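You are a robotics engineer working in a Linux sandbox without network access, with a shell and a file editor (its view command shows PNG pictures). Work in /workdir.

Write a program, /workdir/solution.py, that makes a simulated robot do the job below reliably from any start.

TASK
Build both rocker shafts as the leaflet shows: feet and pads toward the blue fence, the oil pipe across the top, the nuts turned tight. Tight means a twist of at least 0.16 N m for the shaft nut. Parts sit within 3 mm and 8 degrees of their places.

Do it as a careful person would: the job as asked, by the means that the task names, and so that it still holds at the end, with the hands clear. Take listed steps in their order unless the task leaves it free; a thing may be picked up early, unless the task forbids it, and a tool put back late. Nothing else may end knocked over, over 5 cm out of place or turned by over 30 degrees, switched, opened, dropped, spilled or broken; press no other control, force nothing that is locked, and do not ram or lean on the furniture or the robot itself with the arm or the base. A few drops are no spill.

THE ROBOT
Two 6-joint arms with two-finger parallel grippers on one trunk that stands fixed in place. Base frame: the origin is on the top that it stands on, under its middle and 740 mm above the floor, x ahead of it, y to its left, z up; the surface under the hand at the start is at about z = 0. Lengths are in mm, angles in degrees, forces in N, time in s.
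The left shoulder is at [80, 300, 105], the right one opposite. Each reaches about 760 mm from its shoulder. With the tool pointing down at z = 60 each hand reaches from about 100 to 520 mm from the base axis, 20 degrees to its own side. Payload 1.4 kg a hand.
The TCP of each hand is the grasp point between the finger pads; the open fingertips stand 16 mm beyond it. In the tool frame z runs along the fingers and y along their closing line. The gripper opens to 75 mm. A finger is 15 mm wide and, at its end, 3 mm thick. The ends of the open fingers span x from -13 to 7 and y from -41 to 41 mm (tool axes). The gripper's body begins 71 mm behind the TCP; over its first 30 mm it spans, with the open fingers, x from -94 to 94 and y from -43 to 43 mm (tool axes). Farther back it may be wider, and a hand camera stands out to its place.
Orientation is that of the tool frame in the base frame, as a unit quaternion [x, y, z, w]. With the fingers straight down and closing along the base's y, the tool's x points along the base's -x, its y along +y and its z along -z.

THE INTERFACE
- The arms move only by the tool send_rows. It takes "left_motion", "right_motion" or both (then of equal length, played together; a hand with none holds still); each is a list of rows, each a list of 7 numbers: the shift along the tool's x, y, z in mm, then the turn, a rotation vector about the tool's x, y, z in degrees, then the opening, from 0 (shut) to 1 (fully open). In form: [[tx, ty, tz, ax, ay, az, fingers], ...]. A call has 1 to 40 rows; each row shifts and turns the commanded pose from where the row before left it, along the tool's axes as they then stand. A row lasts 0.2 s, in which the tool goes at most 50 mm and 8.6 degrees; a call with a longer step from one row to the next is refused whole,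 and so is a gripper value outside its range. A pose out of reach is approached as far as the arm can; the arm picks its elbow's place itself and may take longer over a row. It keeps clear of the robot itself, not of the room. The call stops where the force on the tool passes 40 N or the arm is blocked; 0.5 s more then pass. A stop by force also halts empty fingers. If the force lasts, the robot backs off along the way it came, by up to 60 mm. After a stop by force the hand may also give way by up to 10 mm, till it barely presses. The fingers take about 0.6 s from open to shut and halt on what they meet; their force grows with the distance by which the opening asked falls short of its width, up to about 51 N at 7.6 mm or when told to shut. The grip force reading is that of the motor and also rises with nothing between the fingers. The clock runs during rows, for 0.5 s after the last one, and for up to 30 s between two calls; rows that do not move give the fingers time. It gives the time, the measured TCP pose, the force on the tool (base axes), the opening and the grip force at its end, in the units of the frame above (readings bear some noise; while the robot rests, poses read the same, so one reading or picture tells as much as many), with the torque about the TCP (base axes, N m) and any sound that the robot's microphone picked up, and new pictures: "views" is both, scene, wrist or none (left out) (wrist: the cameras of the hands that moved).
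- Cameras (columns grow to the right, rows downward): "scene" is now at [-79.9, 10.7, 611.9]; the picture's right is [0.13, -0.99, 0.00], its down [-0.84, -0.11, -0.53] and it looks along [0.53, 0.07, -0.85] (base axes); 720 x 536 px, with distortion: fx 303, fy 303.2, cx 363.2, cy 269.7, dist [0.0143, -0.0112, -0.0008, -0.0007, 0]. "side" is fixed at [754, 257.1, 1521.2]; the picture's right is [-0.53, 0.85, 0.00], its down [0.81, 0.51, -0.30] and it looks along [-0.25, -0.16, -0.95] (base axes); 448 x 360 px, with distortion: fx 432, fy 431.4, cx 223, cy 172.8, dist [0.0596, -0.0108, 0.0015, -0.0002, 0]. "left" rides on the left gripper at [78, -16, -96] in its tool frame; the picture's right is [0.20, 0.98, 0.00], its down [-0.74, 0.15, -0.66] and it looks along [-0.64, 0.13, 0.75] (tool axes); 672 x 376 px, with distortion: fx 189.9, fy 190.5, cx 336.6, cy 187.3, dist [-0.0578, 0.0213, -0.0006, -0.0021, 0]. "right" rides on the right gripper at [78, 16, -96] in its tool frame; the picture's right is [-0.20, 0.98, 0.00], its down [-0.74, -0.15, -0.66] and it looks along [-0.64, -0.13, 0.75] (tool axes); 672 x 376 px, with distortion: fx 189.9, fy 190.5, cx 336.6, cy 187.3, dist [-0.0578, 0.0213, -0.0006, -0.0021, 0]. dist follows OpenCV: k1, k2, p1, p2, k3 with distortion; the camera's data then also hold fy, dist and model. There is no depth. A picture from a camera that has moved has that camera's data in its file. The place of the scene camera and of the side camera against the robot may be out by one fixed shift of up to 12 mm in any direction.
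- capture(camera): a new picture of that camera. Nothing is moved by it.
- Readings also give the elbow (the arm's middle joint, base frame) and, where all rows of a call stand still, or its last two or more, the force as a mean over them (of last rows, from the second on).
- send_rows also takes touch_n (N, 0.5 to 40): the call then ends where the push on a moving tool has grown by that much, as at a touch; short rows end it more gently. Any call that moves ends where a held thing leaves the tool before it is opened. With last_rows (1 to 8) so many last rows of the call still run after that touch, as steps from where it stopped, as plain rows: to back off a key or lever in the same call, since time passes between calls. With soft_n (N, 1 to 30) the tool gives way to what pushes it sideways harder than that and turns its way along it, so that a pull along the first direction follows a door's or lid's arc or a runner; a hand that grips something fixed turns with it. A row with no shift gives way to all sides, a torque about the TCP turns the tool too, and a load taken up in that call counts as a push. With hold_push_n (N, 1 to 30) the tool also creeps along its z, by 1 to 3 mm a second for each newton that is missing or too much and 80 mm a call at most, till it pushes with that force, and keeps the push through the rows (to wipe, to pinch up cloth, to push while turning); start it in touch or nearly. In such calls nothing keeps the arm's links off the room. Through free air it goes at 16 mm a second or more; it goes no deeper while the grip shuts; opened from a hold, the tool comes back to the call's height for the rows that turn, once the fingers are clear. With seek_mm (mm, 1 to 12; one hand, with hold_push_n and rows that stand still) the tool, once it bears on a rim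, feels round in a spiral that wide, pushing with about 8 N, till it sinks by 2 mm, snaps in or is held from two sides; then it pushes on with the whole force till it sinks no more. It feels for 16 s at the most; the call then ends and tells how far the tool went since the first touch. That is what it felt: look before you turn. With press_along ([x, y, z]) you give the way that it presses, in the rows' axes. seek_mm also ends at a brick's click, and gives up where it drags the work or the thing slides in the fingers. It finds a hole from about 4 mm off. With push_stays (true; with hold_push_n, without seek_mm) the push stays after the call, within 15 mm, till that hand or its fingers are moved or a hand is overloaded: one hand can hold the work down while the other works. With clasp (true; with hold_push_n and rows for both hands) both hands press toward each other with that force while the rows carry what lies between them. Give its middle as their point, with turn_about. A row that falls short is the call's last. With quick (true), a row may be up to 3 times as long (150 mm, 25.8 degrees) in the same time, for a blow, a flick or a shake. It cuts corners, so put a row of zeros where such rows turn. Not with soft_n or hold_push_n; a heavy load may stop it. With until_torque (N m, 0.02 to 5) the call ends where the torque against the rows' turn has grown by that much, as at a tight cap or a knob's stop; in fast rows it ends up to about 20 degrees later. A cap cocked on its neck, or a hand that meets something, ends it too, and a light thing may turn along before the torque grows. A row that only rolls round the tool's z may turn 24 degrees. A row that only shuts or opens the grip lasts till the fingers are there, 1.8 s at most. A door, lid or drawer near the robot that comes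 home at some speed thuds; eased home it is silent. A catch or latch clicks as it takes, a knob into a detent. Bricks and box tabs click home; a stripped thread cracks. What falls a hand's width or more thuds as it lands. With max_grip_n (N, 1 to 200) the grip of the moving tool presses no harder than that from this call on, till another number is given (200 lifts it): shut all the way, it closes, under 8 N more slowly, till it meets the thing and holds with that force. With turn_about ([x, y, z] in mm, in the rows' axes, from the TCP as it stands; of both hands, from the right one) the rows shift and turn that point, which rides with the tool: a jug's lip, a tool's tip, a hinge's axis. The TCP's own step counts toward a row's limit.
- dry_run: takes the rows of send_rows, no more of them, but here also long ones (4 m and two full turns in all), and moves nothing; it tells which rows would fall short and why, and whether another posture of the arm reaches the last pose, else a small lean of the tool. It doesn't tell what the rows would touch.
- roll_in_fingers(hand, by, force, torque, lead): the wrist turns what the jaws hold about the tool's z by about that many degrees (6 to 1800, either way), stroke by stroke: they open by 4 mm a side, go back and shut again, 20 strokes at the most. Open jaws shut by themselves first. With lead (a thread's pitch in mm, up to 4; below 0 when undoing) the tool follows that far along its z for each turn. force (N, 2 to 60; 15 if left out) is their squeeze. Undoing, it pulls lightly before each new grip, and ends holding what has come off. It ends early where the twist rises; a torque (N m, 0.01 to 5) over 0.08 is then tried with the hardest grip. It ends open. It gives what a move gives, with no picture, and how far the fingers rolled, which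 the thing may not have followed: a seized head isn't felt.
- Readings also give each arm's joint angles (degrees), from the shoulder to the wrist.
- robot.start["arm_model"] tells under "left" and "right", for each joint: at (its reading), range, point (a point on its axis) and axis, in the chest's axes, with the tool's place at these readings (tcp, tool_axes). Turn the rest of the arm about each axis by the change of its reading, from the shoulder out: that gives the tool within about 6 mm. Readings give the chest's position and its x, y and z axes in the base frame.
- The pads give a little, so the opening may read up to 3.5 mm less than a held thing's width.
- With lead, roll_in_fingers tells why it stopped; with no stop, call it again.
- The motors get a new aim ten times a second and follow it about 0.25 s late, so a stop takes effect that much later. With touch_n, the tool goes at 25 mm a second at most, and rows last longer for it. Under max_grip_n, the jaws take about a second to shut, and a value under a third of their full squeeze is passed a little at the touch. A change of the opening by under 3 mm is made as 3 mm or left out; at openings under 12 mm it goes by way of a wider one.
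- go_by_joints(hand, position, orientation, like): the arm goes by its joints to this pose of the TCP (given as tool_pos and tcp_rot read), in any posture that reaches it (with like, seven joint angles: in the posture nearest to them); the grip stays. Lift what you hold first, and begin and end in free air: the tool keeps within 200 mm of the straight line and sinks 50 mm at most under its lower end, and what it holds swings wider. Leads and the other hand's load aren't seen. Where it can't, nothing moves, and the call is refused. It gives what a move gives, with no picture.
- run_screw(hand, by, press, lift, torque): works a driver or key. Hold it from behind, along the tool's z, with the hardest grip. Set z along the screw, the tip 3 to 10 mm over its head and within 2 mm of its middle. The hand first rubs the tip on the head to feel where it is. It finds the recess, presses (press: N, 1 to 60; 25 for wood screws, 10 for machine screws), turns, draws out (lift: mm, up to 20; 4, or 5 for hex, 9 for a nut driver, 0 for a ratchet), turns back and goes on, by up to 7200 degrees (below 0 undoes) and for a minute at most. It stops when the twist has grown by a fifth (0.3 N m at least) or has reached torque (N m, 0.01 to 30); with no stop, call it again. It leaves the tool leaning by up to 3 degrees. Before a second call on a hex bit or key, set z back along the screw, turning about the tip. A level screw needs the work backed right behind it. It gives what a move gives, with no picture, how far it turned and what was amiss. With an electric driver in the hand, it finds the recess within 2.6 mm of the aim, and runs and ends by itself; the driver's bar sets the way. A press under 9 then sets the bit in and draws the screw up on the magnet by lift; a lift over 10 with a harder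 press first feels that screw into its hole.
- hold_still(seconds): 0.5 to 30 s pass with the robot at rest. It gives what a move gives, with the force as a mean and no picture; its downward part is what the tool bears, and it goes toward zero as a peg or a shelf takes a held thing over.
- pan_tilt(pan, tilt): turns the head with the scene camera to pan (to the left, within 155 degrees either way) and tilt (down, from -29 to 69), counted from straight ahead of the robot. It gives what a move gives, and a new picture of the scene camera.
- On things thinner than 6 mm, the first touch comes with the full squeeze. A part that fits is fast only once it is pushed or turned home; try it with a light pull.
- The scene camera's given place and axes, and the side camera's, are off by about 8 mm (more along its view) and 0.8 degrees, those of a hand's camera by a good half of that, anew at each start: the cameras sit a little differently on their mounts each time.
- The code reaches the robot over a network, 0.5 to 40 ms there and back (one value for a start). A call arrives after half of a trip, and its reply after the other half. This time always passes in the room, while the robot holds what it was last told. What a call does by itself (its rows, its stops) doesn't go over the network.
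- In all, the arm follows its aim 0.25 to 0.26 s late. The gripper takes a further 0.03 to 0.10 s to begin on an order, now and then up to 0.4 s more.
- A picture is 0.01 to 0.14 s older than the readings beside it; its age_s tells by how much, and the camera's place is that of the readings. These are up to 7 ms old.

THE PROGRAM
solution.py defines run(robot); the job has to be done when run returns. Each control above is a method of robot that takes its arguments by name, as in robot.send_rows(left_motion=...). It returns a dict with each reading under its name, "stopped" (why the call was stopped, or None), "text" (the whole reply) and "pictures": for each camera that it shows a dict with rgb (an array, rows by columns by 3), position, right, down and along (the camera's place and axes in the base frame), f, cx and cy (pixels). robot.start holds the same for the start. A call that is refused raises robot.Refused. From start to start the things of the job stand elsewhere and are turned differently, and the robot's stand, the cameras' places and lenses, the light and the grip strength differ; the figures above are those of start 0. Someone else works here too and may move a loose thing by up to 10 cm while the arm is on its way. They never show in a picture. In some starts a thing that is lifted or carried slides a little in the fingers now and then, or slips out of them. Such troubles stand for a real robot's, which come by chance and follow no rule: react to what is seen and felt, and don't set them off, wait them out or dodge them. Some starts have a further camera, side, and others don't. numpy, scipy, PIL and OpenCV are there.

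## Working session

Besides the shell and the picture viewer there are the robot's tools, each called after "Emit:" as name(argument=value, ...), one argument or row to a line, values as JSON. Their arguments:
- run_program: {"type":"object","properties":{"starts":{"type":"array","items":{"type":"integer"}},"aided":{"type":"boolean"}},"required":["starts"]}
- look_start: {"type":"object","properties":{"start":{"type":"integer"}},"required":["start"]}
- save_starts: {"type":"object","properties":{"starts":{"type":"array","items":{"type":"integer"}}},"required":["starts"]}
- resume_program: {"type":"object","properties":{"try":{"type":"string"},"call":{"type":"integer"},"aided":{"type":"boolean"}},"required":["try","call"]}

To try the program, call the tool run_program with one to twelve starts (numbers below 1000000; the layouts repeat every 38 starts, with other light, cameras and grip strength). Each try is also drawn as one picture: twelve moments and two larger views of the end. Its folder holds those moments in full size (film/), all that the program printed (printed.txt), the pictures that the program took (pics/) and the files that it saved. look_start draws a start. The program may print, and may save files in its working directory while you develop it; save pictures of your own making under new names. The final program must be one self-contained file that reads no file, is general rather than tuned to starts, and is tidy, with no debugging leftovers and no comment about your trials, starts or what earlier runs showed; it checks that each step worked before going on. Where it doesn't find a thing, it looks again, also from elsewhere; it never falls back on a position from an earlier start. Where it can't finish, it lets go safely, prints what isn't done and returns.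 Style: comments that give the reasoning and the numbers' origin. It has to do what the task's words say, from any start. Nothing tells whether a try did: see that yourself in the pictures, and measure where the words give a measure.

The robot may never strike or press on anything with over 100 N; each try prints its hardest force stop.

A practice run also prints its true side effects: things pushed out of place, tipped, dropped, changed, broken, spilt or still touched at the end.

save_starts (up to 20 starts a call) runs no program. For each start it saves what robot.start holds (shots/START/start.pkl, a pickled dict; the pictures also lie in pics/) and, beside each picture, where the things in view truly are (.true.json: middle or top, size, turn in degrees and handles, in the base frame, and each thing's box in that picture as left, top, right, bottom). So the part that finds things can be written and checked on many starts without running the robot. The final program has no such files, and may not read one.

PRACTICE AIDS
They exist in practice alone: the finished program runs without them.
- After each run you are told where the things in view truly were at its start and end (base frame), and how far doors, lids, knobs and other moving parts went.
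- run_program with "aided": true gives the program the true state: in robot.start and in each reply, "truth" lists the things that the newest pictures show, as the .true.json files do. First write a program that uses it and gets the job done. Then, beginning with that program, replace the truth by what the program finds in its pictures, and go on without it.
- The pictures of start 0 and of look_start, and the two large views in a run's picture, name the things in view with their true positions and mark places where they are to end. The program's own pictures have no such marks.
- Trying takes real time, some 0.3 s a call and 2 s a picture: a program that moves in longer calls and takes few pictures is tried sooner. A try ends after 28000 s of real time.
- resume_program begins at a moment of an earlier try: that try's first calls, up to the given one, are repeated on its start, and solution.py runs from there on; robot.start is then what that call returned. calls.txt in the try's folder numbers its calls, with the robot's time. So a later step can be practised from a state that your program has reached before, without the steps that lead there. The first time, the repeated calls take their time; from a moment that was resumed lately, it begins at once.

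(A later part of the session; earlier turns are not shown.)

```bash
cd /workdir; cat src/h_find.py
```

```text
# ----------------------------------------------------------------------------
# Finding the loose parts. The bench is green, and so are the parts' sides, which mirror it; but
# their top faces are grey, black or brass, so these stand out in red against green.
# ----------------------------------------------------------------------------
FOUND = 0.5     # the share of a shape's edges that a picture shows where the thing is there
CELL = 2.0      # mm; the bench is searched in a view from straight above, with cells of this size
MAP_STEP = 10.0
BOX_TOP = 105.0     # the boxes on the bench are about 80 mm high
BENCH = np.stack(np.meshgrid(np.arange(-40, 901, MAP_STEP), np.arange(-800, 801, MAP_STEP), [0.0]), -1)[:, :, 0]


class Part:
    """trust tells how well it was seen; from 1 on there is no doubt of its kind and pose."""

    def __init__(self, kind, frame, trust=0.0):
        self.kind, self.frame, self.trust = kind, frame, trust

    def outline(self):
        """Its discs: x, y and radius."""
        return np.c_[place(self.frame, self.kind.discs[:, :3] * (1, 1, 0))[:, :2], self.kind.discs[:, 2]]

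    def overlaps(self, other):
        a, b = self.outline()[:, None], other.outline()
        return (norm(a[..., :2] - b[:, :2], axis=2) < a[..., 2] + b[:, 2] - 5).any()


def templates(kind):
    """For each yaw: weights that add up the top face and take off a band round it.

    The band counts more than the face, so that the edge of a large grey thing scores nothing.
    """
    reach = np.ceil(((norm(kind.discs[:, :2], axis=1) + kind.discs[:, 2]).max() + 6) / CELL) * CELL
    steps = np.arange(-reach, reach + 0.1, CELL)
    grid = np.stack(np.meshgrid(steps, steps, [kind.height - 3.0]), -1).reshape(-1, 3)
    out = {}
    for yaw in np.arange(0, kind.period or 1, 4 if kind is PIPE else 10):
        points = grid @ turn(2, yaw)
        outside = np.min([(points @ planes[:, :3].T - planes[:, 3])[:, :-2].max(1)
                          for planes in kind.shape.solids], 0)
        face = (outside < -0.3) & (np.min([norm(points[:, :2] - (x, 0), axis=1) - r
                                           for x, r in kind.bores], 0) > 0.3)
        band = (outside > 1.2) & (outside < 5.5)
        out[yaw] = (face / face.sum() - 1.25 * band / band.sum()).reshape(len(steps), -1).astype(np.float32)
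    return out


TEMPLATES = {kind: templates(kind) for kind in KINDS}


def against_bench(view):
    """A picture's brightness and redness over those of the bench."""
    green = (view.tones[..., 1] < -0.2) & (view.tones[..., 2] < 0.05) & (view.mask == 0)
    level = np.median(view.tones[green], 0) if green.any() else np.zeros(3)
    return view.tones - level.astype(np.float32)


def pixel_size(eye, focal, points):
    """How many mm a pixel covers on level faces at these points, the slant taken in."""
    far = norm(points - eye, axis=-1)
    return far / focal * np.sqrt(far / np.maximum(eye[..., 2] - points[..., 2], 1))


def colour_doubt(part, view, tones, shown=True):
    """By how much the colours speak against a part. The bounds are those of some 700 sightings."""
    kind = part.kind
    pixels = view.project(place(part.frame, kind.face))
    shown = view.shows(pixels) & shown
    if shown.sum() < 4:
        return 0.25
    bright, _, blue = np.median(sample(tones, pixels[shown]), 0)
    doubt = 4 * max(0, blue + 0.1 if kind in (WASHER, PIPE) else -0.02 - blue)       # brass or steel
    low, high = {PEDESTAL: (-0.1, 1), INLET: (-0.2, 1), EXHAUST: (-2, -0.3), SLEEVE: (-2, 0),
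                 NUT: (-0.4, 1)}.get(kind, (-2, 1))
    if kind is WASHER and part.frame[2, 3] < SEAT_Z:    # the blue of the rack shows through it
        hole = view.project(place(part.frame, np.c_[circle(0, 0, 4), np.full(16, 2)]))
        doubt += 0.3 * ((np.median(sample(tones, hole)[:, 2]) > 0.03) != (part.frame[2, 3] > RACK_Z / 2))
    return doubt + 0.7 * max(0, low - bright, bright - high)


def judge(view, tones, kind, frame, contrast):
    """Fit a part's edges from about this pose, and tell how far it can be trusted."""
    camera = inv(view.frame) @ frame
    fit = Fit(view, kind.shape, lambda x: camera @ flat(x[..., 0], x[..., 1], 0, x[..., 2]),
              [2.5, 2.5, 6 if kind.period else 1e-3]).refine((1.5, 1.0, 0.7, 0.6))
    part = Part(kind, frame @ flat(*fit.x[:2], 0, fit.x[2]))
    # What is seen with its surroundings cut off may be a piece of something larger.
    around = np.vstack([np.c_[circle(x, y, radius + 6, 8), np.full(8, top)] for x, y, radius, top in kind.discs])
    whole = view.shows(view.project(place(part.frame, around))).mean()
    blur = pixel_size(view.frame[:3, 3], view.focal[0], frame[:3, 3])
    match = fit.support + 0.5 * contrast - colour_doubt(part, view, tones) - (1 - whole)
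    part.features = (match, contrast, fit.support, colour_doubt(part, view, tones), whole, blur)
    if fit.support > FOUND and match > 0.7:
        # Coarse pictures flatter a fit, and a small ring also fits the hub of a large part.
        part.trust = (match + 0.3 - 0.2 * max(blur, 1.2) + 0.08 * (len(kind.discs) > 1)
                      + 0.25 * (kind is PIPE))
    return part


def find_parts(view, coarsest):
    """The parts that a picture shows at a pixel size up to coarsest."""
    tones = against_bench(view)
    grey, brass = (np.clip((tones[..., 1] - low) / span, 0, 1) for low, span in ((0.08, 0.26), (0.2, 0.35)))
    eye = view.frame[:3, 3]
    near = BENCH[view.shows(view.project(BENCH)) & (pixel_size(eye, view.focal[0], BENCH) < coarsest)]
    if not len(near):
        return []
    xs, ys = (np.arange(near[:, k].min() - 60, near[:, k].max() + 60, CELL) for k in (0, 1))
    found = []
    for kind, z in [(kind, 0) for kind in KINDS] + [(WASHER, RACK_Z)]:
        grid = np.stack(np.meshgrid(xs, ys, [z + kind.height - 1.0]), -1)[:, :, 0]
        pixels = view.project(grid)
        shown = view.shows(pixels)
        above = np.where(shown, sample(brass if kind in (WASHER, PIPE) else grey, pixels), 0.2)
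        scores = np.array([cv2.filter2D(above.astype(np.float32), -1, t) for t in TEMPLATES[kind].values()])
        best = scores.max(0) * (shown & (pixel_size(eye, view.focal[0], grid) < coarsest))
        peaks = np.argwhere((best > 0.27) & (best == cv2.dilate(best, np.ones((9, 9)))))
        for i, j in sorted(map(tuple, peaks), key=lambda at: -best[at])[:24]:
            frame = flat(xs[j], ys[i], z, list(TEMPLATES[kind])[scores[:, i, j].argmax()])
            if colour_doubt(Part(kind, frame), view, tones) < 0.45:
                # Seen from afar, a rocker's two ends look much alike.
                found += [judge(view, tones, kind, frame @ flat(0, 0, 0, yaw), best[i, j])
                          for yaw in {INLET: (0, 180), EXHAUST: (0, 180), NUT: (0, 30)}.get(kind, (0,))]
    return without_doubles([part for part in found if part.trust > 0])


def without_doubles(parts):
    kept = []
    for part in sorted(parts, key=lambda part: -part.trust):
        if not any(part.overlaps(other) for other in kept):
            kept.append(part)
    return kept


class Bench:
    """The loose parts, and maps of the bench: what is bare, what stands on it, and (unseen) the
    chance that the pictures so far would have missed a part."""

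    def __init__(self, fixture):
        self.parts = []
        self.unseen = np.ones(BENCH.shape[:2], np.float32)
        self.bare, self.taken, self.card = np.zeros((3,) + self.unseen.shape, bool)
        self.behind = place(inv(fixture), BENCH)[..., 1] > PLATE[3] + 30
        self.to_large = self.to_tall = np.full(self.unseen.shape, 999, np.float32)

    def take_in(self, view, coarsest):
        """Bring the parts and the maps up to date with a picture in which all else is masked."""
        eye = view.frame[:3, 3]
        found = [part for part in find_parts(view, coarsest)
                 if self.look_up(self.to_large, part.frame[:3, 3]) > 0]
        note("  found", *["%s(%d,%d)%.2f" % (p.kind.name[:3], *p.frame[:2, 3], p.trust) for p in found], parts=(view, found))
        for part in self.parts:     # what should show and doesn't, loses trust
            points = place(part.frame, part.kind.balls[:, :3])
            if (view.shows(view.project(points)).all()
                    and pixel_size(eye, view.focal[0], points).max() < 0.8 * coarsest
                    and not any(new.kind is part.kind and new.overlaps(part) for new in found)):
                part.trust -= 0.35
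        self.parts = without_doubles(found + [part for part in self.parts if part.trust > 0.3])
        blur = pixel_size(eye, view.focal[0], BENCH)
        shown = view.shows(view.project(BENCH + (0, 0, 10))) & (blur < coarsest)
        inside = cv2.erode(shown.astype(np.uint8), np.ones((5, 5))) > 0
        self.unseen *= np.where(inside, np.clip(0.1 * blur ** 1.5, 0.1, 0.8), 1)

    def map_things(self, view):
        """Note from a head camera picture what is bare and where large things stand (the leaflet,
        boxes, the back rail). With no depth, all that they hide counts as theirs."""
        pixels = view.project(BENCH)
        _, red, blue = np.moveaxis(sample(cv2.blur(against_bench(view), (3, 3)), pixels), -1, 0)
        shown = view.shows(pixels)
        self.bare |= shown & (red < 0.15) & (np.abs(blue) < 0.12)
        self.taken |= shown & (red > 0.24)
        self.card |= shown & (red > 0.6) & (blue < -0.12)

        def wider_than(cells, count):
            return cv2.morphologyEx(cells.astype(np.uint8), cv2.MORPH_OPEN, np.ones((count, count)))

        large = wider_than(self.taken & ~self.bare & self.behind, 5)
        # The cardboard boxes are low; the widening takes in their labels.
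        tall = wider_than(large > cv2.dilate(wider_than(self.card, 3), np.ones((9, 9))), 5)
        self.to_large, self.to_tall = (MAP_STEP * (cv2.distanceTransform(1 - cells, cv2.DIST_L2, 5) - 0.5)
                                       for cells in (large, tall))

    def look_up(self, chart, points):
        return sample(chart, (points[..., :2] - BENCH[0, 0, :2]) / MAP_STEP, outside=999)

    def big(self, balls):
        """How far these balls keep from the large things."""
        return np.minimum(np.maximum(self.look_up(self.to_large, balls), balls[..., 2] - BOX_TOP),
                          self.look_up(self.to_tall, balls)) - balls[..., 3]

    def is_bare(self, balls):
        bare = cv2.medianBlur(self.bare.astype(np.uint8), 3)
        return MAP_STEP * self.look_up(cv2.distanceTransform(bare, cv2.DIST_L2, 5), balls) > balls[..., 3] + 10


def lookouts(arm, room, points, sizes, weights, blockers, clearance=28):
    """Clear postures from which the arm's camera shows these balls, and how well it shows each.

    The arm's present posture is the first of them.
    """
    draw = np.random.default_rng(int(arm.q.sum() * 100) % 1000)
    count = 20000
    around = points[draw.choice(len(points), count, p=weights / weights.sum())]
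    q = arm.chain.solve(pose(attitude(draw.uniform(-180, 180, count), draw.uniform(0, 50, count)),
                             around + draw.uniform((-220, -220, 20), (220, 220, 230), (count, 3))))
    q = np.vstack([arm.q, q[leeway(q) > 5][:3000]])
    cameras = arm.chain.tool(q) @ arm.mount
    seen = place(inv(cameras), points)
    margin = sample(cv2.distanceTransform(1 - arm.sample_view.mask, cv2.DIST_L2, 3), arm.sample_view.pixels(seen))
    focal = arm.sample_view.focal[0]
    blur = pixel_size(cameras[:, None, :3, 3], focal, points)
    # Near the picture's rim things are drawn larger, by their depth rather than their distance.
    quality = (seen[..., 2] > 70) * (margin * seen[..., 2] > sizes * focal) * np.clip(2.4 - blur, 0, 1.5)
    best = np.argsort(-(quality @ weights)[1:])[:500] + 1
    best = np.r_[0, best[room.clearance(arm.chain, q[best], finger_balls(FULL_GAP)) > clearance][:120]]
    for k in best:
        shown = quality[k] > 0
        quality[k, shown] *= in_sight(cameras[k, :3, 3], points[shown], blockers)
    return q[best], quality[best]
```

```bash
cd /workdir; cat src/i_moves.py
```

```text
# ----------------------------------------------------------------------------
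# What a hand does with a part.
# ----------------------------------------------------------------------------
CLOSE_SEARCH = ((1.5, 1000, 1.0),)
CLOSE_WIDTHS = (1.5, 1.2, 0.9, 0.7, 0.6, 0.6)
TIGHT = 0.16        # N m, as asked; twice that is applied, since the reading is a rough one
THREAD_PITCH = 1.75     # an M12 thread: the nut is 19 mm across its flats
NUT_HOME = 5.0      # a nut that stops higher than this over the pipe is merely stuck

# The bores have only half a millimetre of play, less than the arm can aim. So a part comes down
# tilted and a little off, is swept across till its low rim catches the shaft, which centres it,
# and is then righted. Columns: height over the shaft's rim, shift toward the hand, tilt (near
# side low), shift to the left, roll (left side low), swing about the shaft.
ROUND_ENTRY = [(3, 2.5, 7, 0, 0, 0), (-5, 2.5, 7, 0, 0, 0), (-7, -4, 7, 0, 0, 0), (-14, -2, 0, 0, 0, 0),
               (-20, 0, 0, 0, 0, 0)]
ENTRIES = {
    # The foot passes the fence by under a millimetre, so this sweep runs along the fence.
    PEDESTAL: [(6, 3, -1, 0, 0, 0), (-4, 3, -1, 0, 0, 0), (-6, 0, -1, 2, 4, 0), (-7, -2, 0, 2, 5, 0),
               (-8, -2, 0, -4, 5, 0), (-14, -1, 0, -2, 0, 0), (-20, 0, 0, 0, 0, 0)],
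    # The near eye goes on first, then the far one is swung across its stud.
    PIPE: [(3, 2, 4, 0, 0, 0), (-4, 2, 4, 0, 0, 0), (-5, -3, 4, 0, 0, 0), (-8, -1, 3, 0, 3, 1.2),
           (-11, 0, 0.5, 0, 3, 1.2), (-12, 0, 0, 0, 3, -1.2), (-15, 0, 0, 0, 0, -0.5), (-19, 0, 0, 0, 0, 0)],
    NUT: [(3, 2, 8, 0, 0, 0), (-4, 2, 8, 0, 0, 0), (-5, -3, 8, 0, 0, 0), (-8, -1.5, 0, 0, 0, 0),
          (-10, 0, 0, 0, 0, 0)]}


class Hand(Arm):
    """An arm with its load: kind is the part that it holds, hold the tool's pose in that part's frame."""

    def __init__(self, robot, hand):
        super().__init__(robot, hand)
        self.kind, self.hold, self.width = None, None, 0.0
        self.source = None      # where the load lay

    @property
    def part(self):
        return self.tool @ inv(self.hold)

    def load_balls(self):
        return None if self.kind is None else carried(inv(self.hold), self.kind.balls)

    def grips(self):
        """The pads give a little, so the opening reads up to 3.5 mm under the part's width."""
        return self.width - 5 < self.gap < self.width + 3.5

    def see_load(self, view, spread, blockers=()):
        """Correct the hold by a picture. The pads leave the part free along and about the heading's
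        level and upright axes only, and a loose fit would lock on the wrong rim; hence the spreads."""
        middle = flat(0, 0, self.kind.middle, heading_of(self.hold))

        def fit_from(sunk, tilt, spread):
            camera = inv(self.hold @ self.mount) @ middle @ nudge((0, 0, -sunk, 0, tilt, 0))
            return Fit(view, self.kind.shape, lambda x: camera @ nudge(x) @ inv(middle),
                       np.multiply(spread, [1, 0.3, 1.5, 0.3, 1.5, 2]), blockers)

        fit = fit_from(0, 0, spread).search(((1.5, 1000, 0.8),)).refine(CLOSE_WIDTHS)
        # It may have slid in the fingers; that has to be plain to be believed.
        loose = max((fit_from(sunk, tilt, 1.5).refine(CLOSE_WIDTHS[:3]) for sunk in (-2.5, 0, 2.5, 5, 8)
                     for tilt in (-20, -10, 0, 10, 20)), key=Fit.evidence).refine(CLOSE_WIDTHS[2:])
        note("  load", fit.x, fit.support, fit.evidence(), "slid", six(inv(fit.frame_of(fit.x) @ middle) @ loose.frame_of(loose.x) @ middle), loose.support, loose.evidence(), fit=fit)
        if loose.evidence() > 1.2 * fit.evidence() + 1.5:
            fit = loose
        if fit.support < 0.45:
            raise Trouble("the %s doesn't sit in the fingers as it should" % self.kind.name)
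        self.hold = inv(self.mount @ fit.frame_of(fit.x))

    def reach_for(self, part, tool_at, gap, room):
        """Bring the open fingers round a loose part, to tool_at(its pose); gives that pose. The part
        is looked at twice on the way, as it may have been moved."""
        kind, frame = part.kind, part.frame
        upright = lean_of(frame) < 1
        self.travel(self.chain.solve(hover(tool_at(frame))), room)
        self.grip(gap)
        for near in (False, True):
            view = self.look()
            spread, turned = (1.5, 2) if near else (6, 12 if kind is NUT else 6)
            fit = self.sight(view, kind.shape, frame, (spread, spread, turned if kind.period or not upright else 1e-3),
                             search=CLOSE_SEARCH if near else ((3, 3000, 1.2), (1.5, 1500, 0.4)))
            # From near by, the top is seen too flat to tell its colour.
            doubt = upright and not near and colour_doubt(
                Part(kind, view.frame @ fit.frame_of(fit.x)), view, against_bench(view))
            note("  see", kind.name, fit.x, fit.support, "colour", doubt, fit=fit)
            if fit.support < FOUND or doubt > 0.35:
                raise Trouble("the %s isn't where it was" % kind.name)
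            frame = self.learn(fit)
            target = tool_at(frame)
            if not near:
                self.glide(above(target, 24), above(target, 2))
            if self.tool[2, 3] > target[2, 3] + (7 if near else 16):
                raise Trouble("the fingers met something beside the %s" % kind.name)
            self.settle(target, 1.5 if self.tool[2, 3] > target[2, 3] - 1 else 1.0)
        note("  grasp off", six(inv(target) @ self.tool))
        return frame

    def pick_up(self, kind, hold, width=None):
        """Shut the fingers and lift; with no width, any that they meet will do."""
        self.grip(0)
        note("  gap", self.gap)
        self.hold, self.width = hold, width or max(self.gap + 1, 8)
        if not self.grips():
            raise Trouble("the fingers missed the %s" % kind.name)
        self.kind, self.source = kind, self.part
        self.glide(shifted(self.tool, (0, 0, 20)), hover(self.tool))

    def take(self, part, turn_by, hold, room):
        frame = self.reach_for(Part(part.kind, part.frame @ flat(0, 0, 0, turn_by)), hold.at,
                               min(FULL_GAP, hold.width + SPARE), room)
        # The closing fingers push the part to the middle between them.
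        grasp = inv(frame) @ self.tool
        self.pick_up(part.kind, grasp @ pose(at=(0, (inv(grasp) @ hold.middle)[1], 0)), hold.width)
        self.see_load(self.look(), 1.5)

    def shift(self, part, pinches, k, goal, room):
        """Move a part on the bench by a rough hold; gives the pose in which it should lie then."""
        self.reach_for(part, lambda frame: frame @ pinches.tools[k], pinches.gaps[k], room)
        self.pick_up(part.kind, pinches.held[k])
        return self.set_down(goal, room, pinches.gaps[k] - self.width)

    def let_go(self, spare):
        """The arm is eased first: opened under load, it would spring on against the work."""
        self.rest_command()
        self.kind = None
        self.grip(min(FULL_GAP, self.width + spare))

    def set_down(self, frame, room, spare=SPARE):
        """Put the load down; gives its pose as it is let go."""
        target = frame @ self.hold
        self.travel(self.chain.solve(hover(target)), room, self.load_balls())
        self.glide(shifted(target, (0, 0, 24)), shifted(target, (0, 0, 7)))
        if frame is self.source:    # that may be on the rack, whose ridges are only 10 mm wide
            self.settle(shifted(target, (0, 0, 5)), 1.0)
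        self.glide(shifted(target, (0, 0, -3)), stride=5)
        lies = self.part
        note("  set down", six(inv(frame) @ lies))
        if lies[2, 3] > frame[2, 3] + 12 and frame is not self.source:
            raise Trouble("something is in the way on the bench")
        self.let_go(spare)
        self.glide(above(self.tool, 24), hover(self.tool), stride=12)
        return lies

    def aim(self, work):
        """One picture gives the load's place in the hand and the hand's place at the fixture."""
        view = self.look()
        self.see_load(view, 1, work.blockers(self.part))
        work.sight(self, view)

    def thread(self, work, seat, drop, room):
        """Put the load on its shaft or stud, lower it to drop over its seat and let it go."""
        kind = self.kind
        on_stud = kind in (PIPE, NUT)
        rim = STUD_TOP if on_stud else SHOULDER_Z
        heading = heading_of(inv(work.fixture) @ seat @ self.hold)
        x = (inv(work.fixture) @ seat)[0, 3]
        if kind is PIPE:
            heading = 180 * round(heading / 180)
            x = SHAFT_X[heading != 0]
        axis = work.fixture @ flat(x, 0, 0, 90 if kind is PEDESTAL else heading)
        level = shifted(seat, (0, 0, -seat[2, 3]))

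        def at(z, back=0, tilt=0, side=0, roll=0, swing=0):
            return (axis @ pose(turn(2, swing) @ turn(1, -tilt) @ turn(0, -roll), (-back, side, z))
                    @ inv(axis) @ level @ self.hold)

        def height():
            return self.part[2, 3]

        self.travel(self.chain.solve(at(OVER_STUD, 0, 3)), room, self.load_balls())
        self.aim(work)
        self.settle(at(STUD_TOP + 8, 0, 3), 1.5)
        ready = (STUD_TOP + 5, 1.5, 3) if on_stud else (SHOULDER_Z + 12, 1.5, 2)
        if not on_stud:
            self.glide(at(STUD_TOP - 6, 0, 2), at(*ready), stride=6)
            if height() > STUD_TOP - 6:
                raise Trouble("the %s didn't go over the stud" % kind.name)
        entry = np.array(ENTRIES.get(kind, ROUND_ENTRY), float) + (rim, 0, 0, 0, 0, 0)
        # Should it miss, the next tries go a little to either side.
        for back, side in ((0, 0), (0, 0), (0, 1.5), (0, -1.5), (1.5, 0), (-1.5, 0)):
            self.aim(work)
            self.settle(at(*ready, side), 1.0)
            self.glide(*[at(*step) for step in entry + (0, back, 0, side, 0, 0)], stride=4)
            note("  entry", six(inv(level) @ self.part), self.force)
            if height() < rim - (4 if kind is NUT else 9):
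                break
            self.glide(at(rim + 4), at(*ready), stride=6)
        else:
            raise Trouble("the %s doesn't go on" % kind.name)
        last = seat[2, 3] + drop
        if kind is not NUT:
            for z in np.linspace(height(), last, int(max(0, height() - last) / 30) + 2)[1:]:
                self.glide(at(z))
                note("  down", z, six(inv(level) @ self.part), self.force)
                if height() > z + 8:
                    break       # the hand holds it against the shaft; let go, it slides freely
        self.let_go(LET_GO)
        self.glide(at(OVER_STUD), stride=14)

    def push(self, work, tool, start, gap, airspace):
        """Push a part on its shaft with the fingertips, from the pose start to a little beyond tool."""
        way = tool[:3, 3] - start[:3, 3]
        self.grip(PASSING_GAP)
        self.travel(self.chain.solve(stand_off(start)), airspace)
        work.sight(self, self.look())
        self.glide(start)
        self.settle(start, 1.2)
        self.grip(gap)
        self.glide(shifted(tool, 4 * way / norm(way)), stride=4)
        note("  push", 180 - lean_of(tool), six(inv(tool) @ self.tool), self.force)
        self.glide(start, stand_off(start))

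    def see_nut(self, work, frame, spread):
        """The pose of a nut on its stud, from about this one; spread is that of its height."""
        off = work.measure(self, Part(NUT, frame), spread)
        if off is None:
            raise Trouble("the nut isn't on its stud")
        return frame @ flat(0, 0, *off[2:])

    def tighten(self, work, seat, hold, headings, room):
        """Run a nut down in strokes and turn it tight. Gives the twist.

        The wrist can't point straight down at this height, so the whole hand swings round the stud.
        """
        start, end = headings
        self.width, friction = hold.width, 0.15

        def at(z, heading):
            return seat @ flat(0, 0, z - seat[2, 3], heading) @ hold.tool

        def heading():
            return wrap(heading_of(inv(seat) @ self.tool) - 90) + 90

        def swing(z, to, **options):
            return self.glide(*[at(z, h) for h in np.linspace(
                heading(), to, int(abs(to - heading()) / 10) + 2)[1:]], **options)

        def close_on(z, to):
            swing(z, to, stride=45)
            self.settle(at(z, to), 2, 2)
            self.grip(0)
            if not self.grips():
                raise Trouble("the fingers missed the nut")

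        self.grip(hold.width + NUT_SPARE)
        self.travel(self.chain.solve(at(OVER_STUD, start)), room)
        nut = self.see_nut(work, shifted(seat, (0, 0, 8)), 5)
        self.glide(at(nut[2, 3], start))
        for stroke in range(70):
            # A free nut is turned square by the closing fingers, so any heading will do for it.
            close_on(nut[2, 3], start)
            met = swing(nut[2, 3] - 1.5, end, stride=45, until_torque=0.22)
            note("  stroke", stroke, heading(), self.torque, met, self.gap)
            friction = friction if met else self.torque[2]
            self.let_go(NUT_SPARE)
            nut = shifted(nut, (0, 0, -THREAD_PITCH * (start - heading()) / 360))
            if met or stroke % 4 == 0:
                nut = self.see_nut(work, nut, 2)
            if not met or nut[2, 3] > seat[2, 3] + NUT_HOME:
                continue
            # That stop lets the arm spring back, which may loosen the nut. So the last bit is done
            # slowly, from a fresh grip on the flats, and the arm is only eased after it.
            close_on(nut[2, 3], start + 10 - (start + 10 - yaw_of(inv(seat) @ nut)) % 60)
            for by in (2, 3.5, 5, 6.5, 8, 10, 12):
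                swing(nut[2, 3], max(heading() - by, end - 10), stride=6)
                twist = self.torque[2] - friction
                note("  tight", by, heading(), self.torque, self.gap)
                if twist > 2 * TIGHT:
                    break
            self.let_go(NUT_SPARE)
            if twist > 2 * TIGHT:
                self.glide(at(OVER_STUD, heading()), stride=12)
                return twist
        raise Trouble("the nut doesn't come home")
```

```bash
cd /workdir; cat src/j_job.py; cat dev/h.py
```

```text
# ----------------------------------------------------------------------------
# The job.
# ----------------------------------------------------------------------------
# The leaflet's steps, each for the IN and the EX shaft.
LAYERS = [(PEDESTAL, PEDESTAL), (WASHER, WASHER), (INLET, EXHAUST), (SLEEVE, SLEEVE),
          (INLET, EXHAUST), (WASHER, WASHER), (PEDESTAL, PEDESTAL), (PIPE,), (NUT, NUT)]
STEPS = [(kind, shaft) for layer in LAYERS for shaft, kind in enumerate(layer)]
ROCKERS = (INLET, EXHAUST)
RAISED = np.array([0.0, -10, 76, 79, 0, 0])     # the hand ahead, 280 mm up: over all but the leaflet
ASKEW = 4.0         # a rocker that is turned by more is set true; 8 degrees are allowed
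GOOD = 13.0         # a mark from which a part is taken straight to its shaft; the best is 25
SHIFT_COST = 12.0   # what shifting it first takes off the mark
TRIES = 10
first = itemgetter(0)


class Work:
    """The fixture, and the parts that are on it so far."""

    def __init__(self, fixture):
        self.fixture, self.fitted, self.tops = fixture, [], [SEAT_Z, SEAT_Z]

    def seat(self, kind, shaft):
        return self.fixture @ flat(0 if kind is PIPE else SHAFT_X[shaft], 0, self.tops[shaft])

    def add(self, part, shaft):
        self.fitted.append(part)
        for k in (0, 1) if part.kind is PIPE else (shaft,):
            self.tops[k] += part.kind.height

    def blocks(self):
        return (fixture_blocks(self.fixture) + [b for x in SHAFT_X for b in shaft_blocks(self.fixture, x)]
                + [b for part in self.fitted for b in part.kind.blocks(part.frame)])

    def blockers(self, frame=np.eye(4), without=None):
        """The fitted parts and, last, the fixture, with their poses in this frame."""
        return [(shape, inv(frame) @ at) for shape, at in
                [(part.kind.shape, part.frame) for part in self.fitted if part is not without]
                + [(fixture_shape(), self.fixture)]]

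    def sight(self, arm, view, search=((2, 800, 1.0),)):
        """Correct the arm by the fixture's edges in a picture of its camera; tells whether it could."""
        blockers = self.blockers(self.fixture)[:-1]
        if arm.kind is not None:
            blockers.append((arm.kind.shape, inv(self.fixture) @ arm.part))
        fit = arm.sight(view, fixture_shape(self.tops), self.fixture, blockers=blockers, search=search)
        note("  fixture", fit.x[:6], fit.support, fit.count, fit=fit)
        good = fit.support > FOUND + 0.05 and fit.count > 40
        if good:
            arm.learn(fit)
        return good

    def measure(self, arm, part, spread=1.0):
        """How far a part is off its seat (x, y, z, yaw), or None if a picture doesn't show it there."""
        view, kind = arm.look(), part.kind
        self.sight(arm, view)
        camera, blockers = inv(view.frame) @ part.frame, self.blockers(part.frame, part)
        fit = Fit(view, kind.shape, lambda x: camera @ flat(*np.moveaxis(x, -1, 0)),
                  [0.6, 0.6, spread, 25 if kind is NUT else 9 if kind in ROCKERS else 1], blockers)
        fit.search(((1.5, 3000, 1.0),)).refine(CLOSE_WIDTHS)
        # The edges of a thin washer are much like those of the part under it; its brass isn't.
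        doubt = colour_doubt(Part(kind, part.frame @ flat(*fit.x)), view, against_bench(view),
                             in_sight(inv(camera)[:3, 3], kind.face, blockers))
        note("  seated", kind.name, part.frame[2, 3], fit.x, fit.support, fit.count, "colour", doubt, fit=fit)
        return fit.x if fit.support > FOUND and (kind is not WASHER or doubt < 0.2) else None


class Job:
    def __init__(self, robot):
        self.robot = robot
        self.arms = {hand: Hand(robot, hand) for hand in SIDE}
        self.work, self.bench, self.busy, self.head_error = None, None, None, np.eye(4)
        self.setbacks = []

    def room(self, without=None):
        """What is there to keep clear of."""
        return Room(self.work.blocks() + [b for part in self.bench.parts if part is not without
                                          for b in part.kind.blocks(part.frame)], self.bench.big, self.setbacks)

    def airspace(self):
        """The room for travelling: loose parts may have been moved, so all the bench is kept clear of."""
        return Room(self.work.blocks() + [post(0, 0, 2000, 28)], self.bench.big)

    def use(self, arm):
        """One arm works at a time, and the other is parked."""
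        if self.busy not in (None, arm):
            self.busy.travel(self.busy.parking, self.airspace(), self.busy.load_balls())
        if arm not in (None, self.busy):
            arm.command = None      # a stop of the other arm may have reset it
        self.busy = arm
        return arm

    # Looking round.
    def head_view(self, pan, tilt):
        return self.without_arms(View(self.robot.pan_tilt(pan=pan, tilt=tilt)["pictures"]["scene"]))

    def without_arms(self, view, own=None):
        """The view with the robot masked; own is the arm that carries the camera."""
        view.cover_blocks(TRUNK[1:])
        for arm in self.arms.values():
            if arm is own:
                view.cover_balls(arm.balls()[len(body_balls(arm.hand)):])
            else:
                view.cover_balls(arm.balls() + (0, 0, 0, 8))
                view.cover(place(inv(view.frame) @ arm.tool, finger_balls(arm.gap + 20)[:, :3]))
        return view

    def head_views(self):
        """The whole bench: its sides with the arms raised ahead, its middle with the arms parked."""
        self.use(None)
        for arm in self.arms.values():
            arm.command = None
            arm.go_through([np.r_[arm.q[0], RAISED[1:]], RAISED])
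        sides = [self.head_view(pan, 55) for pan in (60, -60)]
        for arm in self.arms.values():
            arm.command = None
            arm.go_through([np.r_[arm.parking[0], RAISED[1:]], arm.parking])
        return [self.head_view(pan, tilt) for pan, tilt in ((0, 55), (30, 50), (-30, 50))] + sides

    def overlook(self, views):
        self.bench.unseen[:] = 1
        for view in views:
            view.frame = view.frame @ self.head_error
            view.cover_blocks(self.work.blocks())
            self.bench.map_things(view)
        for view in views:
            self.bench.take_in(view, 4.0)

    def take_in(self, arm, view):
        view.cover_blocks(self.work.blocks())
        self.bench.take_in(self.without_arms(view, arm), 2.8)

    def prepare(self):
        """Find the fixture, learn where the arms truly are, and find the parts."""
        support = 0.0
        for _ in range(2):
            views = self.head_views()
            for view in views:
                if support < 0.6:
                    found = find_fixture(view)
                    note("find", found[0], found[1][:2, 3] if found[0] else "")
                    if found[0] > support:
                        support, fixture, self.head_error = found
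            if support > 0.4:
                break
        else:
            raise Trouble("the fixture isn't in sight")
        self.work, self.bench = Work(fixture), Bench(fixture)
        self.overlook(views)
        for arm in self.arms.values():
            self.calibrate(arm)
        self.survey()

    def calibrate(self, arm):
        """Look at the fixture from five postures, each time that in which the arm is least sure."""
        points = place(self.work.fixture, np.array([(x, y, z) for x in (-110, 0, 100)
                                                    for y, z in ((-40, 17), (27, 145), (27, 17), (-12, 90))], float))
        postures, quality = lookouts(arm, self.airspace(), points, 5, np.ones(12), self.work.blockers(), 45)
        shown = (quality > 0).sum(1)
        postures, good = list(postures[shown >= min(8, np.sort(shown)[-10:].min())]), 0
        note("calibrate", arm.hand, len(postures))
        for _ in range(min(9, len(postures))):
            marks = ([np.trace(arm.chain.doubt(q)[:3, :3]) for q in postures] if good else
                     -norm((postures - np.median(postures, 0)) * JOINT_TRAVEL, axis=1))
            self.use(arm).travel(postures.pop(np.argmax(marks)), self.airspace())
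            view = arm.look()
            good += self.work.sight(arm, view, ((3, 1000, 1.2), (1.5, 600, 0.4)) if good else (
                (6, 4000, 1.2), (4, 2000, 0.5), (2.5, 1500, 0.25), (1.5, 1000, 0.1)))
            if good > 2:
                self.take_in(arm, view)
            if good == 5:
                return
        if not good:
            raise Trouble("the %s hand's camera doesn't find the fixture" % arm.hand)

    def turn_camera_on(self, points, sizes, weights, blockers, move=False):
        """Bring a hand camera to where it shows most of these balls; gives that arm."""
        best = (-1.0, None, None)
        for arm in sorted(self.arms.values(), key=lambda arm: arm is not self.busy):
            postures, quality = lookouts(arm, self.airspace(), points, sizes, weights, blockers)
            # Short ways are preferred, and so is the arm that is out already.
            ways = norm((postures - arm.q) * JOINT_TRAVEL, axis=1)
            marks = quality @ weights * (1 if arm is self.busy else 0.7) / (1 + ways / 3000 + 0.15 * (ways > 0))
            marks[ways < 60] *= not move
            if marks.max() > best[0]:
                best = (marks.max(), arm, postures[marks.argmax()])
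            if best[0] > 0.75 * weights.sum():
                break
        _, arm, posture = best
        note("lookout", arm.hand, best[0] / weights.sum(), norm((posture - arm.q) * JOINT_TRAVEL))
        if (posture != arm.q).any():
            self.use(arm).travel(posture, self.airspace())
        if arm.opening < FULL_GAP:
            self.use(arm).grip(FULL_GAP)
        return arm

    def survey(self, kind=None):
        """Look round with the hands till the parts that are still needed, or those of one kind, are
        known for sure."""
        bench = self.bench
        needed = Counter(k for k, _ in STEPS[len(self.work.fitted):])
        cells = BENCH[::4, ::4].reshape(-1, 3) + (0, 0, 10)
        cells = cells[(Room(self.work.blocks() + TRUNK, bench.big).gaps(np.c_[cells, 0 * cells[:, 0]], False) > 5)
                      & (cells[:, 0] > 20) & (np.min([norm(cells - b, axis=1) for b in BASE.values()], 0) < 800)]
        for _ in range(14):
            seen = Counter(part.kind for part in bench.parts)
            sure = Counter(part.kind for part in bench.parts if part.trust >= 1)
            open_kinds = [k for k in ([kind] if kind else KINDS) if sure[k] != needed[k]]
            doubtful = [part for part in bench.parts if part.trust < 1 or sure[part.kind] > needed[part.kind]]
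            note("survey", [(k.name[:3], seen[k], sure[k], needed[k]) for k in open_kinds])
            if not open_kinds:
                break
            discs = np.vstack([np.zeros((0, 3))] + [part.outline() for part in doubtful])
            points = np.vstack([cells, np.c_[discs[:, :2], np.full(len(discs), 15)]])
            # Missing parts are sought near the work first; a doubtful part counts like 60 such cells.
            near = 1 / (1 + (norm(cells - self.work.fixture[:3, 3], axis=1) / 480) ** 6)
            weights = np.r_[near * (1.5 if any(seen[k] < needed[k] for k in open_kinds) else 0.05),
                            [(60 if part.kind in open_kinds else 10) * min(part.trust, 1) ** 3 / len(part.kind.discs)
                             for part in doubtful for _ in part.kind.discs]]
            weights = weights * bench.look_up(bench.unseen, points)
            arm = self.turn_camera_on(points, np.r_[np.full(len(cells), 20), discs[:, 2] + 10], weights,
                                      self.work.blockers(), True)
            view = arm.look()
            self.work.sight(arm, view)
            self.take_in(arm, view)

    # Planning.
    def free_spots(self, kind, without, count):
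        """Poses on the bench with room all round for a part of this kind."""
        draw = np.random.default_rng(len(self.work.fitted))
        spots = np.c_[draw.uniform(120, 520, 2000), draw.uniform(-450, 450, 2000), np.zeros(2000),
                      np.full(2000, (norm(kind.discs[:, :2], axis=1) + kind.discs[:, 2]).max())]
        gaps = self.room(without).gaps(spots, bench=False)
        spots = spots[(gaps > 22) & self.bench.is_bare(spots)][:count]
        return flat(*spots[:, :3].T, draw.uniform(0, 360, len(spots)))

    def plan_fit(self, part, seat, shaft):
        """The best way to take a part straight to its seat; shaft holds each arm's shaft_marks.

        Gives a mark, the arm, the turn that it takes the part by, the hold, the pose on the shaft and
        the drop.
        """
        kind, ways = part.kind, [(-np.inf,)]
        for arm, (fits, drops) in shaft.items() if lean_of(part.frame) < 1 else ():
            marks = bench_marks(arm.chain, self.room(part), kind, part.frame[None], fits.max(0))[0]
            if kind is WASHER and part.frame[2, 3] > 0:
                # The rack runs along the fence; closing aslant would pinch it.
                marks[np.abs(wrap(kind.turns + yaw_of(inv(seat) @ part.frame), 90)) > 18] = -np.inf
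            mark, k = best_of(marks.max(0) + fits.max(0) + (arm is self.busy))
            i = fits[:, k].argmax()
            ways.append((mark, arm, kind.turns[marks[:, k].argmax()], kind.holds[k],
                         seat @ flat(0, 0, 0, kind.turns[i]), drops[i, k]))
        return max(ways, key=first)

    def plan_shift(self, part, shaft):
        """The best way to move a part to where it can be taken well: a mark, the arm, the pinches,
        the number of the one to use, and the goal."""
        kind, room, pinches = part.kind, self.room(part), Pinches(part)
        spots = self.free_spots(kind, part, 150 if len(kind.turns) < 3 else 40)
        onward = np.max([(bench_marks(arm.chain, room, kind, spots, fits.max(0)) + fits.max(0)).max((1, 2))
                         for arm, (fits, _) in shaft.items()], 0)
        best = np.argsort(-onward)[:30]
        ways = [(*best_shift(arm.chain, room, part, pinches, spots[best], onward[best]), arm) for arm in shaft]
        mark, k, goal, arm = max(ways, key=first)
        return mark - SHIFT_COST, arm, pinches, k, goal

    # Doing.
    def put_on(self, kind, seat):
        """Bring a part to its shaft, by way of a better place on the bench where that is needed."""
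        for _ in range(6):
            self.survey(kind)
            parts = [part for part in self.bench.parts if part.kind is kind]
            if not parts:
                raise Trouble("no %s is in sight" % kind.name)
            parts = [part for part in parts if part.trust >= min(1, max(other.trust for other in parts))]
            shaft = {arm: shaft_marks(arm.chain, self.room(), kind, seat) for arm in self.arms.values()}
            ideal = max(fits.max() for fits, _ in shaft.values())
            if not np.isfinite(ideal):
                raise Trouble("the seat of the %s can't be reached" % kind.name)
            shaft = {arm: (fits - ideal, drops) for arm, (fits, drops) in shaft.items()}
            ways = [(*self.plan_fit(part, seat, shaft), part, True) for part in parts]
            note("plan", kind.name, [round(w[0]) if np.isfinite(w[0]) else None for w in ways])
            if max(ways, key=first)[0] < GOOD:
                ways += [(*self.plan_shift(part, shaft), part, False) for part in parts]
            mark, *way, part, direct = max(ways, key=first)
            if not np.isfinite(mark):
                raise Trouble("no %s can be reached" % kind.name)
            self.bench.parts.remove(part)
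            if direct:
                arm, turn_by, hold, goal, drop = way
                note("  chosen", mark, arm.hand, part.frame[:2, 3], "pitch", hold.pitch, "heading", heading_of(hold.tool), "to", goal[:2, 3], yaw_of(goal), "drop", drop)
                self.use(arm).take(part, turn_by, hold, self.airspace())
                return arm.thread(self.work, goal, drop, self.airspace())
            arm, *way = way
            note("  shift", mark, arm.hand, part.frame[:2, 3], "lean", lean_of(part.frame), "tool", (part.frame @ way[0].tools[way[1]])[2, :3].round(2), "at", way[0].tools[way[1]][:3, 3], "skew", six(way[0].tools[way[1]] @ inv(way[0].held[way[1]]))[3:], "gap", way[0].gaps[way[1]], "to", way[2][:3, 3], "lean", lean_of(way[2]))
            lies = self.use(arm).shift(part, *way, self.airspace())
            self.bench.parts.append(Part(kind, flat(*lies[:2, 3], 0, yaw_of(lies)), 0.7))
        raise Trouble("the %s can't be got into a good grip" % kind.name)

    def inspect(self, part):
        """How far a part is off its seat, or None if it isn't there from two points of view."""
        kind = part.kind
        if kind is NUT:     # it may be anywhere on its thread
            part = Part(NUT, shifted(part.frame, (0, 0, 8)))
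        rims = kind.shape.points[(kind.shape.radii == 0) & (kind.shape.points[:, 2] > kind.height / 2)]
        # A rocker's turn shows in its ends.
        weights = 1 + (kind in ROCKERS) * np.abs(rims[:, 0]) / 10
        for move in (False, True):
            arm = self.turn_camera_on(place(part.frame, rims), 4, weights, self.work.blockers(without=part), move)
            off = self.work.measure(arm, part, 5 if kind is NUT else 1)
            if off is not None and (kind is NUT or abs(off[2]) < 2.5):
                return off
        return None

    def push(self, tools, starts, gap):
        """Push a part on its shaft, in the best of these ways."""
        def marks(arm):
            poses = (starts, stand_off(starts)) + (tools,) * (gap < PASSING_GAP)
            return np.min([comfort(arm.chain, self.room(), at, max(gap, 30)) for at in poses], 0)

        mark, k, arm = max(((*best_of(marks(arm) + 3 * (arm is self.busy)), arm) for arm in self.arms.values()),
                           key=first)
        if not np.isfinite(mark):
            raise Trouble("the fingers can't get at the shaft")
        self.use(arm).push(self.work, tools[k], starts[k], gap, self.airspace())

    def bring_home(self, part):
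        """A part that slides down its shaft may cock and hang there. Gives how far off its seat it ends."""
        off = self.inspect(part)
        for along in (0, -6, 6) if part.kind not in (PIPE, NUT) else ():
            if off is None:
                self.push(*pressing(part.frame, part.kind, along))
                off = self.inspect(part)
        if off is None:
            raise Trouble("the %s isn't on its seat" % part.kind.name)
        return off

    def set_true(self, part, off):
        """A rocker is free on its shaft and may turn as it slides down."""
        for _ in range(3):
            if off is not None and abs(off[3]) > ASKEW:
                self.push(*squaring(part.frame))
                off = self.inspect(part)
        return off

    def tighten(self, seat):
        ways = {arm: widest_swing(arm.chain, self.room(), seat) for arm in self.arms.values()}
        arm = max(ways, key=lambda arm: ways[arm][0])
        note("  swing", arm.hand, ways[arm][0], ways[arm][1].pitch, ways[arm][2])
        twist = self.use(arm).tighten(self.work, seat, *ways[arm][1:], self.airspace())
        print("A nut is tight, at %.2f N m." % twist)

    def recover(self):
        """Get the hand clear and empty; what it still holds goes back to where it lay."""
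        arm = self.busy
        if arm is None:
            return
        if arm.bound_for is not None:
            self.setbacks.append((arm.hand, arm.chain.tool(arm.bound_for)))
        if arm.kind is None or not arm.grips():
            arm.let_go(max(LET_GO, arm.opening - arm.width))
        arm.back_out()
        if arm.kind is not None:
            arm.set_down(arm.source, self.airspace())

    def step(self, kind, shaft):
        """One step of the leaflet. After any trouble the bench is looked at anew."""
        part, on = Part(kind, self.work.seat(kind, shaft)), False
        needed = sum(k is kind for k, _ in STEPS[len(self.work.fitted):])
        for tries in range(TRIES):
            try:
                if tries:
                    self.recover()
                    self.overlook(self.head_views())
                    # A part that is missing from the bench may have gone home by itself.
                    on = (sum(other.kind is kind and other.trust >= 0.8 for other in self.bench.parts) < needed
                          and self.inspect(part) is not None)
                    if not on:
                        self.survey(kind)
                        on = sum(other.kind is kind for other in self.bench.parts) < needed
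                if not on:
                    self.put_on(kind, part.frame)
                self.bring_home(part)
                if kind is NUT:
                    self.tighten(part.frame)
                self.work.add(part, shaft)
                return
            except Trouble as trouble:
                print("Trying again, as %s." % trouble)
                note("TROUBLE", trouble)
        raise Trouble("the %s couldn't be fitted" % kind.name)

    def check_rockers(self):
        """Set all the rockers true; gives those that aren't."""
        askew = []
        for part in [part for part in self.work.fitted if part.kind in ROCKERS]:
            try:
                off = self.set_true(part, self.inspect(part))
            except Trouble as trouble:
                note("TROUBLE", trouble)
                off = None
                self.recover()
            if off is None or abs(off[3]) > 7:
                askew.append(part)
        return askew


def run(robot):
    job = Job(robot)
    try:
        job.prepare()
        for kind, shaft in STEPS:
            if (kind, shaft) == (NUT, 0):
                job.check_rockers()     # while nothing clamps them
            job.step(kind, shaft)
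        for part in job.check_rockers():
            print("Not done: an %s couldn't be set true." % part.kind.name)
    except Trouble as trouble:
        left = STEPS[len(job.work.fitted) if job.work else 0:]
        print("Stopped, as %s. Not fitted: %s." % (trouble, ", ".join(kind.name for kind, _ in left)))
    try:
        job.recover()
        job.use(None)
    except Trouble as trouble:
        print("The arm isn't parked, as %s." % trouble)

# ---- dev harness
import pickle,time,io,zlib,traceback
np.set_printoptions(suppress=True,linewidth=200,precision=1)
LOG=[]; CALLS=[]; NOTES=[]; SNAP={}
def note(*a,fit=None,parts=None):
    if parts is not None and hasattr(parts[0],'log'):
        l=parts[0].log; l['mask']=np.packbits(parts[0].mask); l['frame']=parts[0].frame.copy(); l['tag']+=' find'
        l['px']=np.vstack([np.zeros((0,2))]+[parts[0].project(place(p.frame,p.kind.shape.points[::2])) for p in parts[1]]); l['found']=[(p.kind.name,p.frame,p.trust,p.features) for p in parts[1]]
    s=' '.join('%.2f'%x if isinstance(x,(float,np.floating)) else str(x) for x in a)
    NOTES.append('%4d p%-3d %s'%(CALLS[-1]['n'] if CALLS else 0,len(LOG)-1,s))
    if fit is not None and hasattr(fit.view,'log'):
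        l=fit.view.log; l['px']=np.vstack([l.get('px',np.zeros((0,2))),fit.visible(fit.x)[1]]); l['tag']=(l['tag']+' '+str(a[0]).strip())[:28]
def look(self):
    p=self.robot.capture(camera=self.hand)['pictures'][self.hand]
    v=View(p); v.cover_gripper(self.mount,self.gap); v.frame=self.tool@self.mount
    p=dict(p); p['jpg']=cv2.imencode('.webp',p.pop('rgb'),[cv2.IMWRITE_WEBP_QUALITY,101])[1]
    LOG.append(dict(cam=self.hand,h=self.hand,tag='',pic=p,frame=v.frame.copy(),mount=self.mount,gap=self.gap,q=self.q.copy(),n=CALLS[-1]['n'],
       chain=dict(vars(self.chain)),kind=self.kind and self.kind.name,hold=self.hold)); v.log=LOG[-1]
    return v
Arm.look=look
class Spy:
    def __init__(s,robot,n=0): s.r=robot; s.start=robot.start; s.Refused=robot.Refused; s.n=n
    def __getattr__(s,name):
        def call(**k):
            out=getattr(s.r,name)(**k); s.n+=name!='dry_run'
            CALLS.append(dict(n=s.n,name=name,args=k,out={a:b for a,b in out.items() if a!='pictures'}))
            if out.get('stopped'): note('STOP',out['stopped'])
            if 'scene' in out.get('pictures',{}):
                p=dict(out['pictures']['scene']); p['jpg']=cv2.imencode('.webp',p.pop('rgb'),[cv2.IMWRITE_WEBP_QUALITY,101])[1]; LOG.append(dict(cam='scene',tag='scene',pic=p,n=s.n))
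            return out
        return call
_send=Arm.send
def send(self,commands,**o):
    try: return _send(self,commands,**o)
    finally: CALLS[-1].update(h=self.hand,cmds=np.array(commands),motors=self.motors.copy(),tool=self.tool)
Arm.send=send
CLS=lambda:{k:v for k,v in globals().items() if isinstance(v,type) and v.__module__==Arm.__module__}
def freeze(o):
    if isinstance(o,Kind): return ('@kind',o.name)
    if isinstance(o,Spy): return ('@robot',)
    if type(o).__name__ in CLS(): return ('@obj',type(o).__name__,id(o),{k:freeze(v) for k,v in vars(o).items() if k not in ('tones','slants','rgb','log')})
    if isinstance(o,list): return [freeze(x) for x in o]
    if isinstance(o,dict): return {k:freeze(v) for k,v in o.items()}
    return o.copy() if isinstance(o,np.ndarray) else o
def thaw(o,robot,seen):
    if isinstance(o,tuple) and o and isinstance(o[0],str) and o[0][:1]=='@':
        if o[0]=='@kind': return [k for k in KINDS if k.name==o[1]][0]
        if o[0]=='@robot': return robot
        if o[2] not in seen: seen[o[2]]=x=object.__new__(CLS()[o[1]]); vars(x).update({k:thaw(v,robot,seen) for k,v in o[3].items()})
        return seen[o[2]]
    if isinstance(o,list): return [thaw(x,robot,seen) for x in o]
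    if isinstance(o,dict): return {k:thaw(v,robot,seen) for k,v in o.items()}
    return o
def snap(job): SNAP[job.robot.n]=zlib.compress(pickle.dumps(freeze(job)),1); note('SNAP',job.robot.n,len(job.work.fitted),'clock',[c['out']['clock'] for c in CALLS if 'clock' in c['out']][-1:])
def restore(robot,run,n):
    job=thaw(pickle.loads(zlib.decompress(pickle.load(open('/workdir/runs/%s/log.pkl'%run,'rb'))['snap'][n])),robot,{})
    for a in job.arms.values(): a.command=None; a.bound_for=None
    vars(job).setdefault('setbacks',[])
    return job
def save(**k):
    pickle.dump(dict(log=LOG,calls=CALLS,snap=SNAP,**k),open('log.pkl','wb')); open('notes.txt','w').write('\n'.join(NOTES)+'\n')
_head=Job.head_view
def head_view(s,*a):
    v=_head(s,*a); v.log=LOG[-1]; return v
Job.head_view=head_view
_step,_run,_check=Job.step,run,Job.check_rockers
UPTO=99; RESUME=None; JOB=[]
def step(s,kind,shaft):
    JOB[:]=[s]; s.asked=getattr(s,'asked',0)+1
    if s.asked<=len(s.work.fitted): return
    snap(s)
    if len(s.work.fitted)>=UPTO: raise Trouble('enough')
    _step(s,kind,shaft)
def check(s):
    if s.asked<len(s.work.fitted): return []
    snap(s); return _check(s)
Job.step,Job.check_rockers=step,check
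def run(robot):
    spy=Spy(robot,RESUME[1] if RESUME else 0)
    if RESUME:
        Job.__init__=lambda s,r:vars(s).update(vars(restore(r,*RESUME)),asked=0); Job.prepare=lambda s:None
    try: _run(spy)
    except Exception: note('CRASH',traceback.format_exc()); raise
    finally: save(fixture=JOB and JOB[0].work.fixture,parts=JOB and [(p.kind.name,p.frame,p.trust) for p in JOB[0].bench.parts])
```

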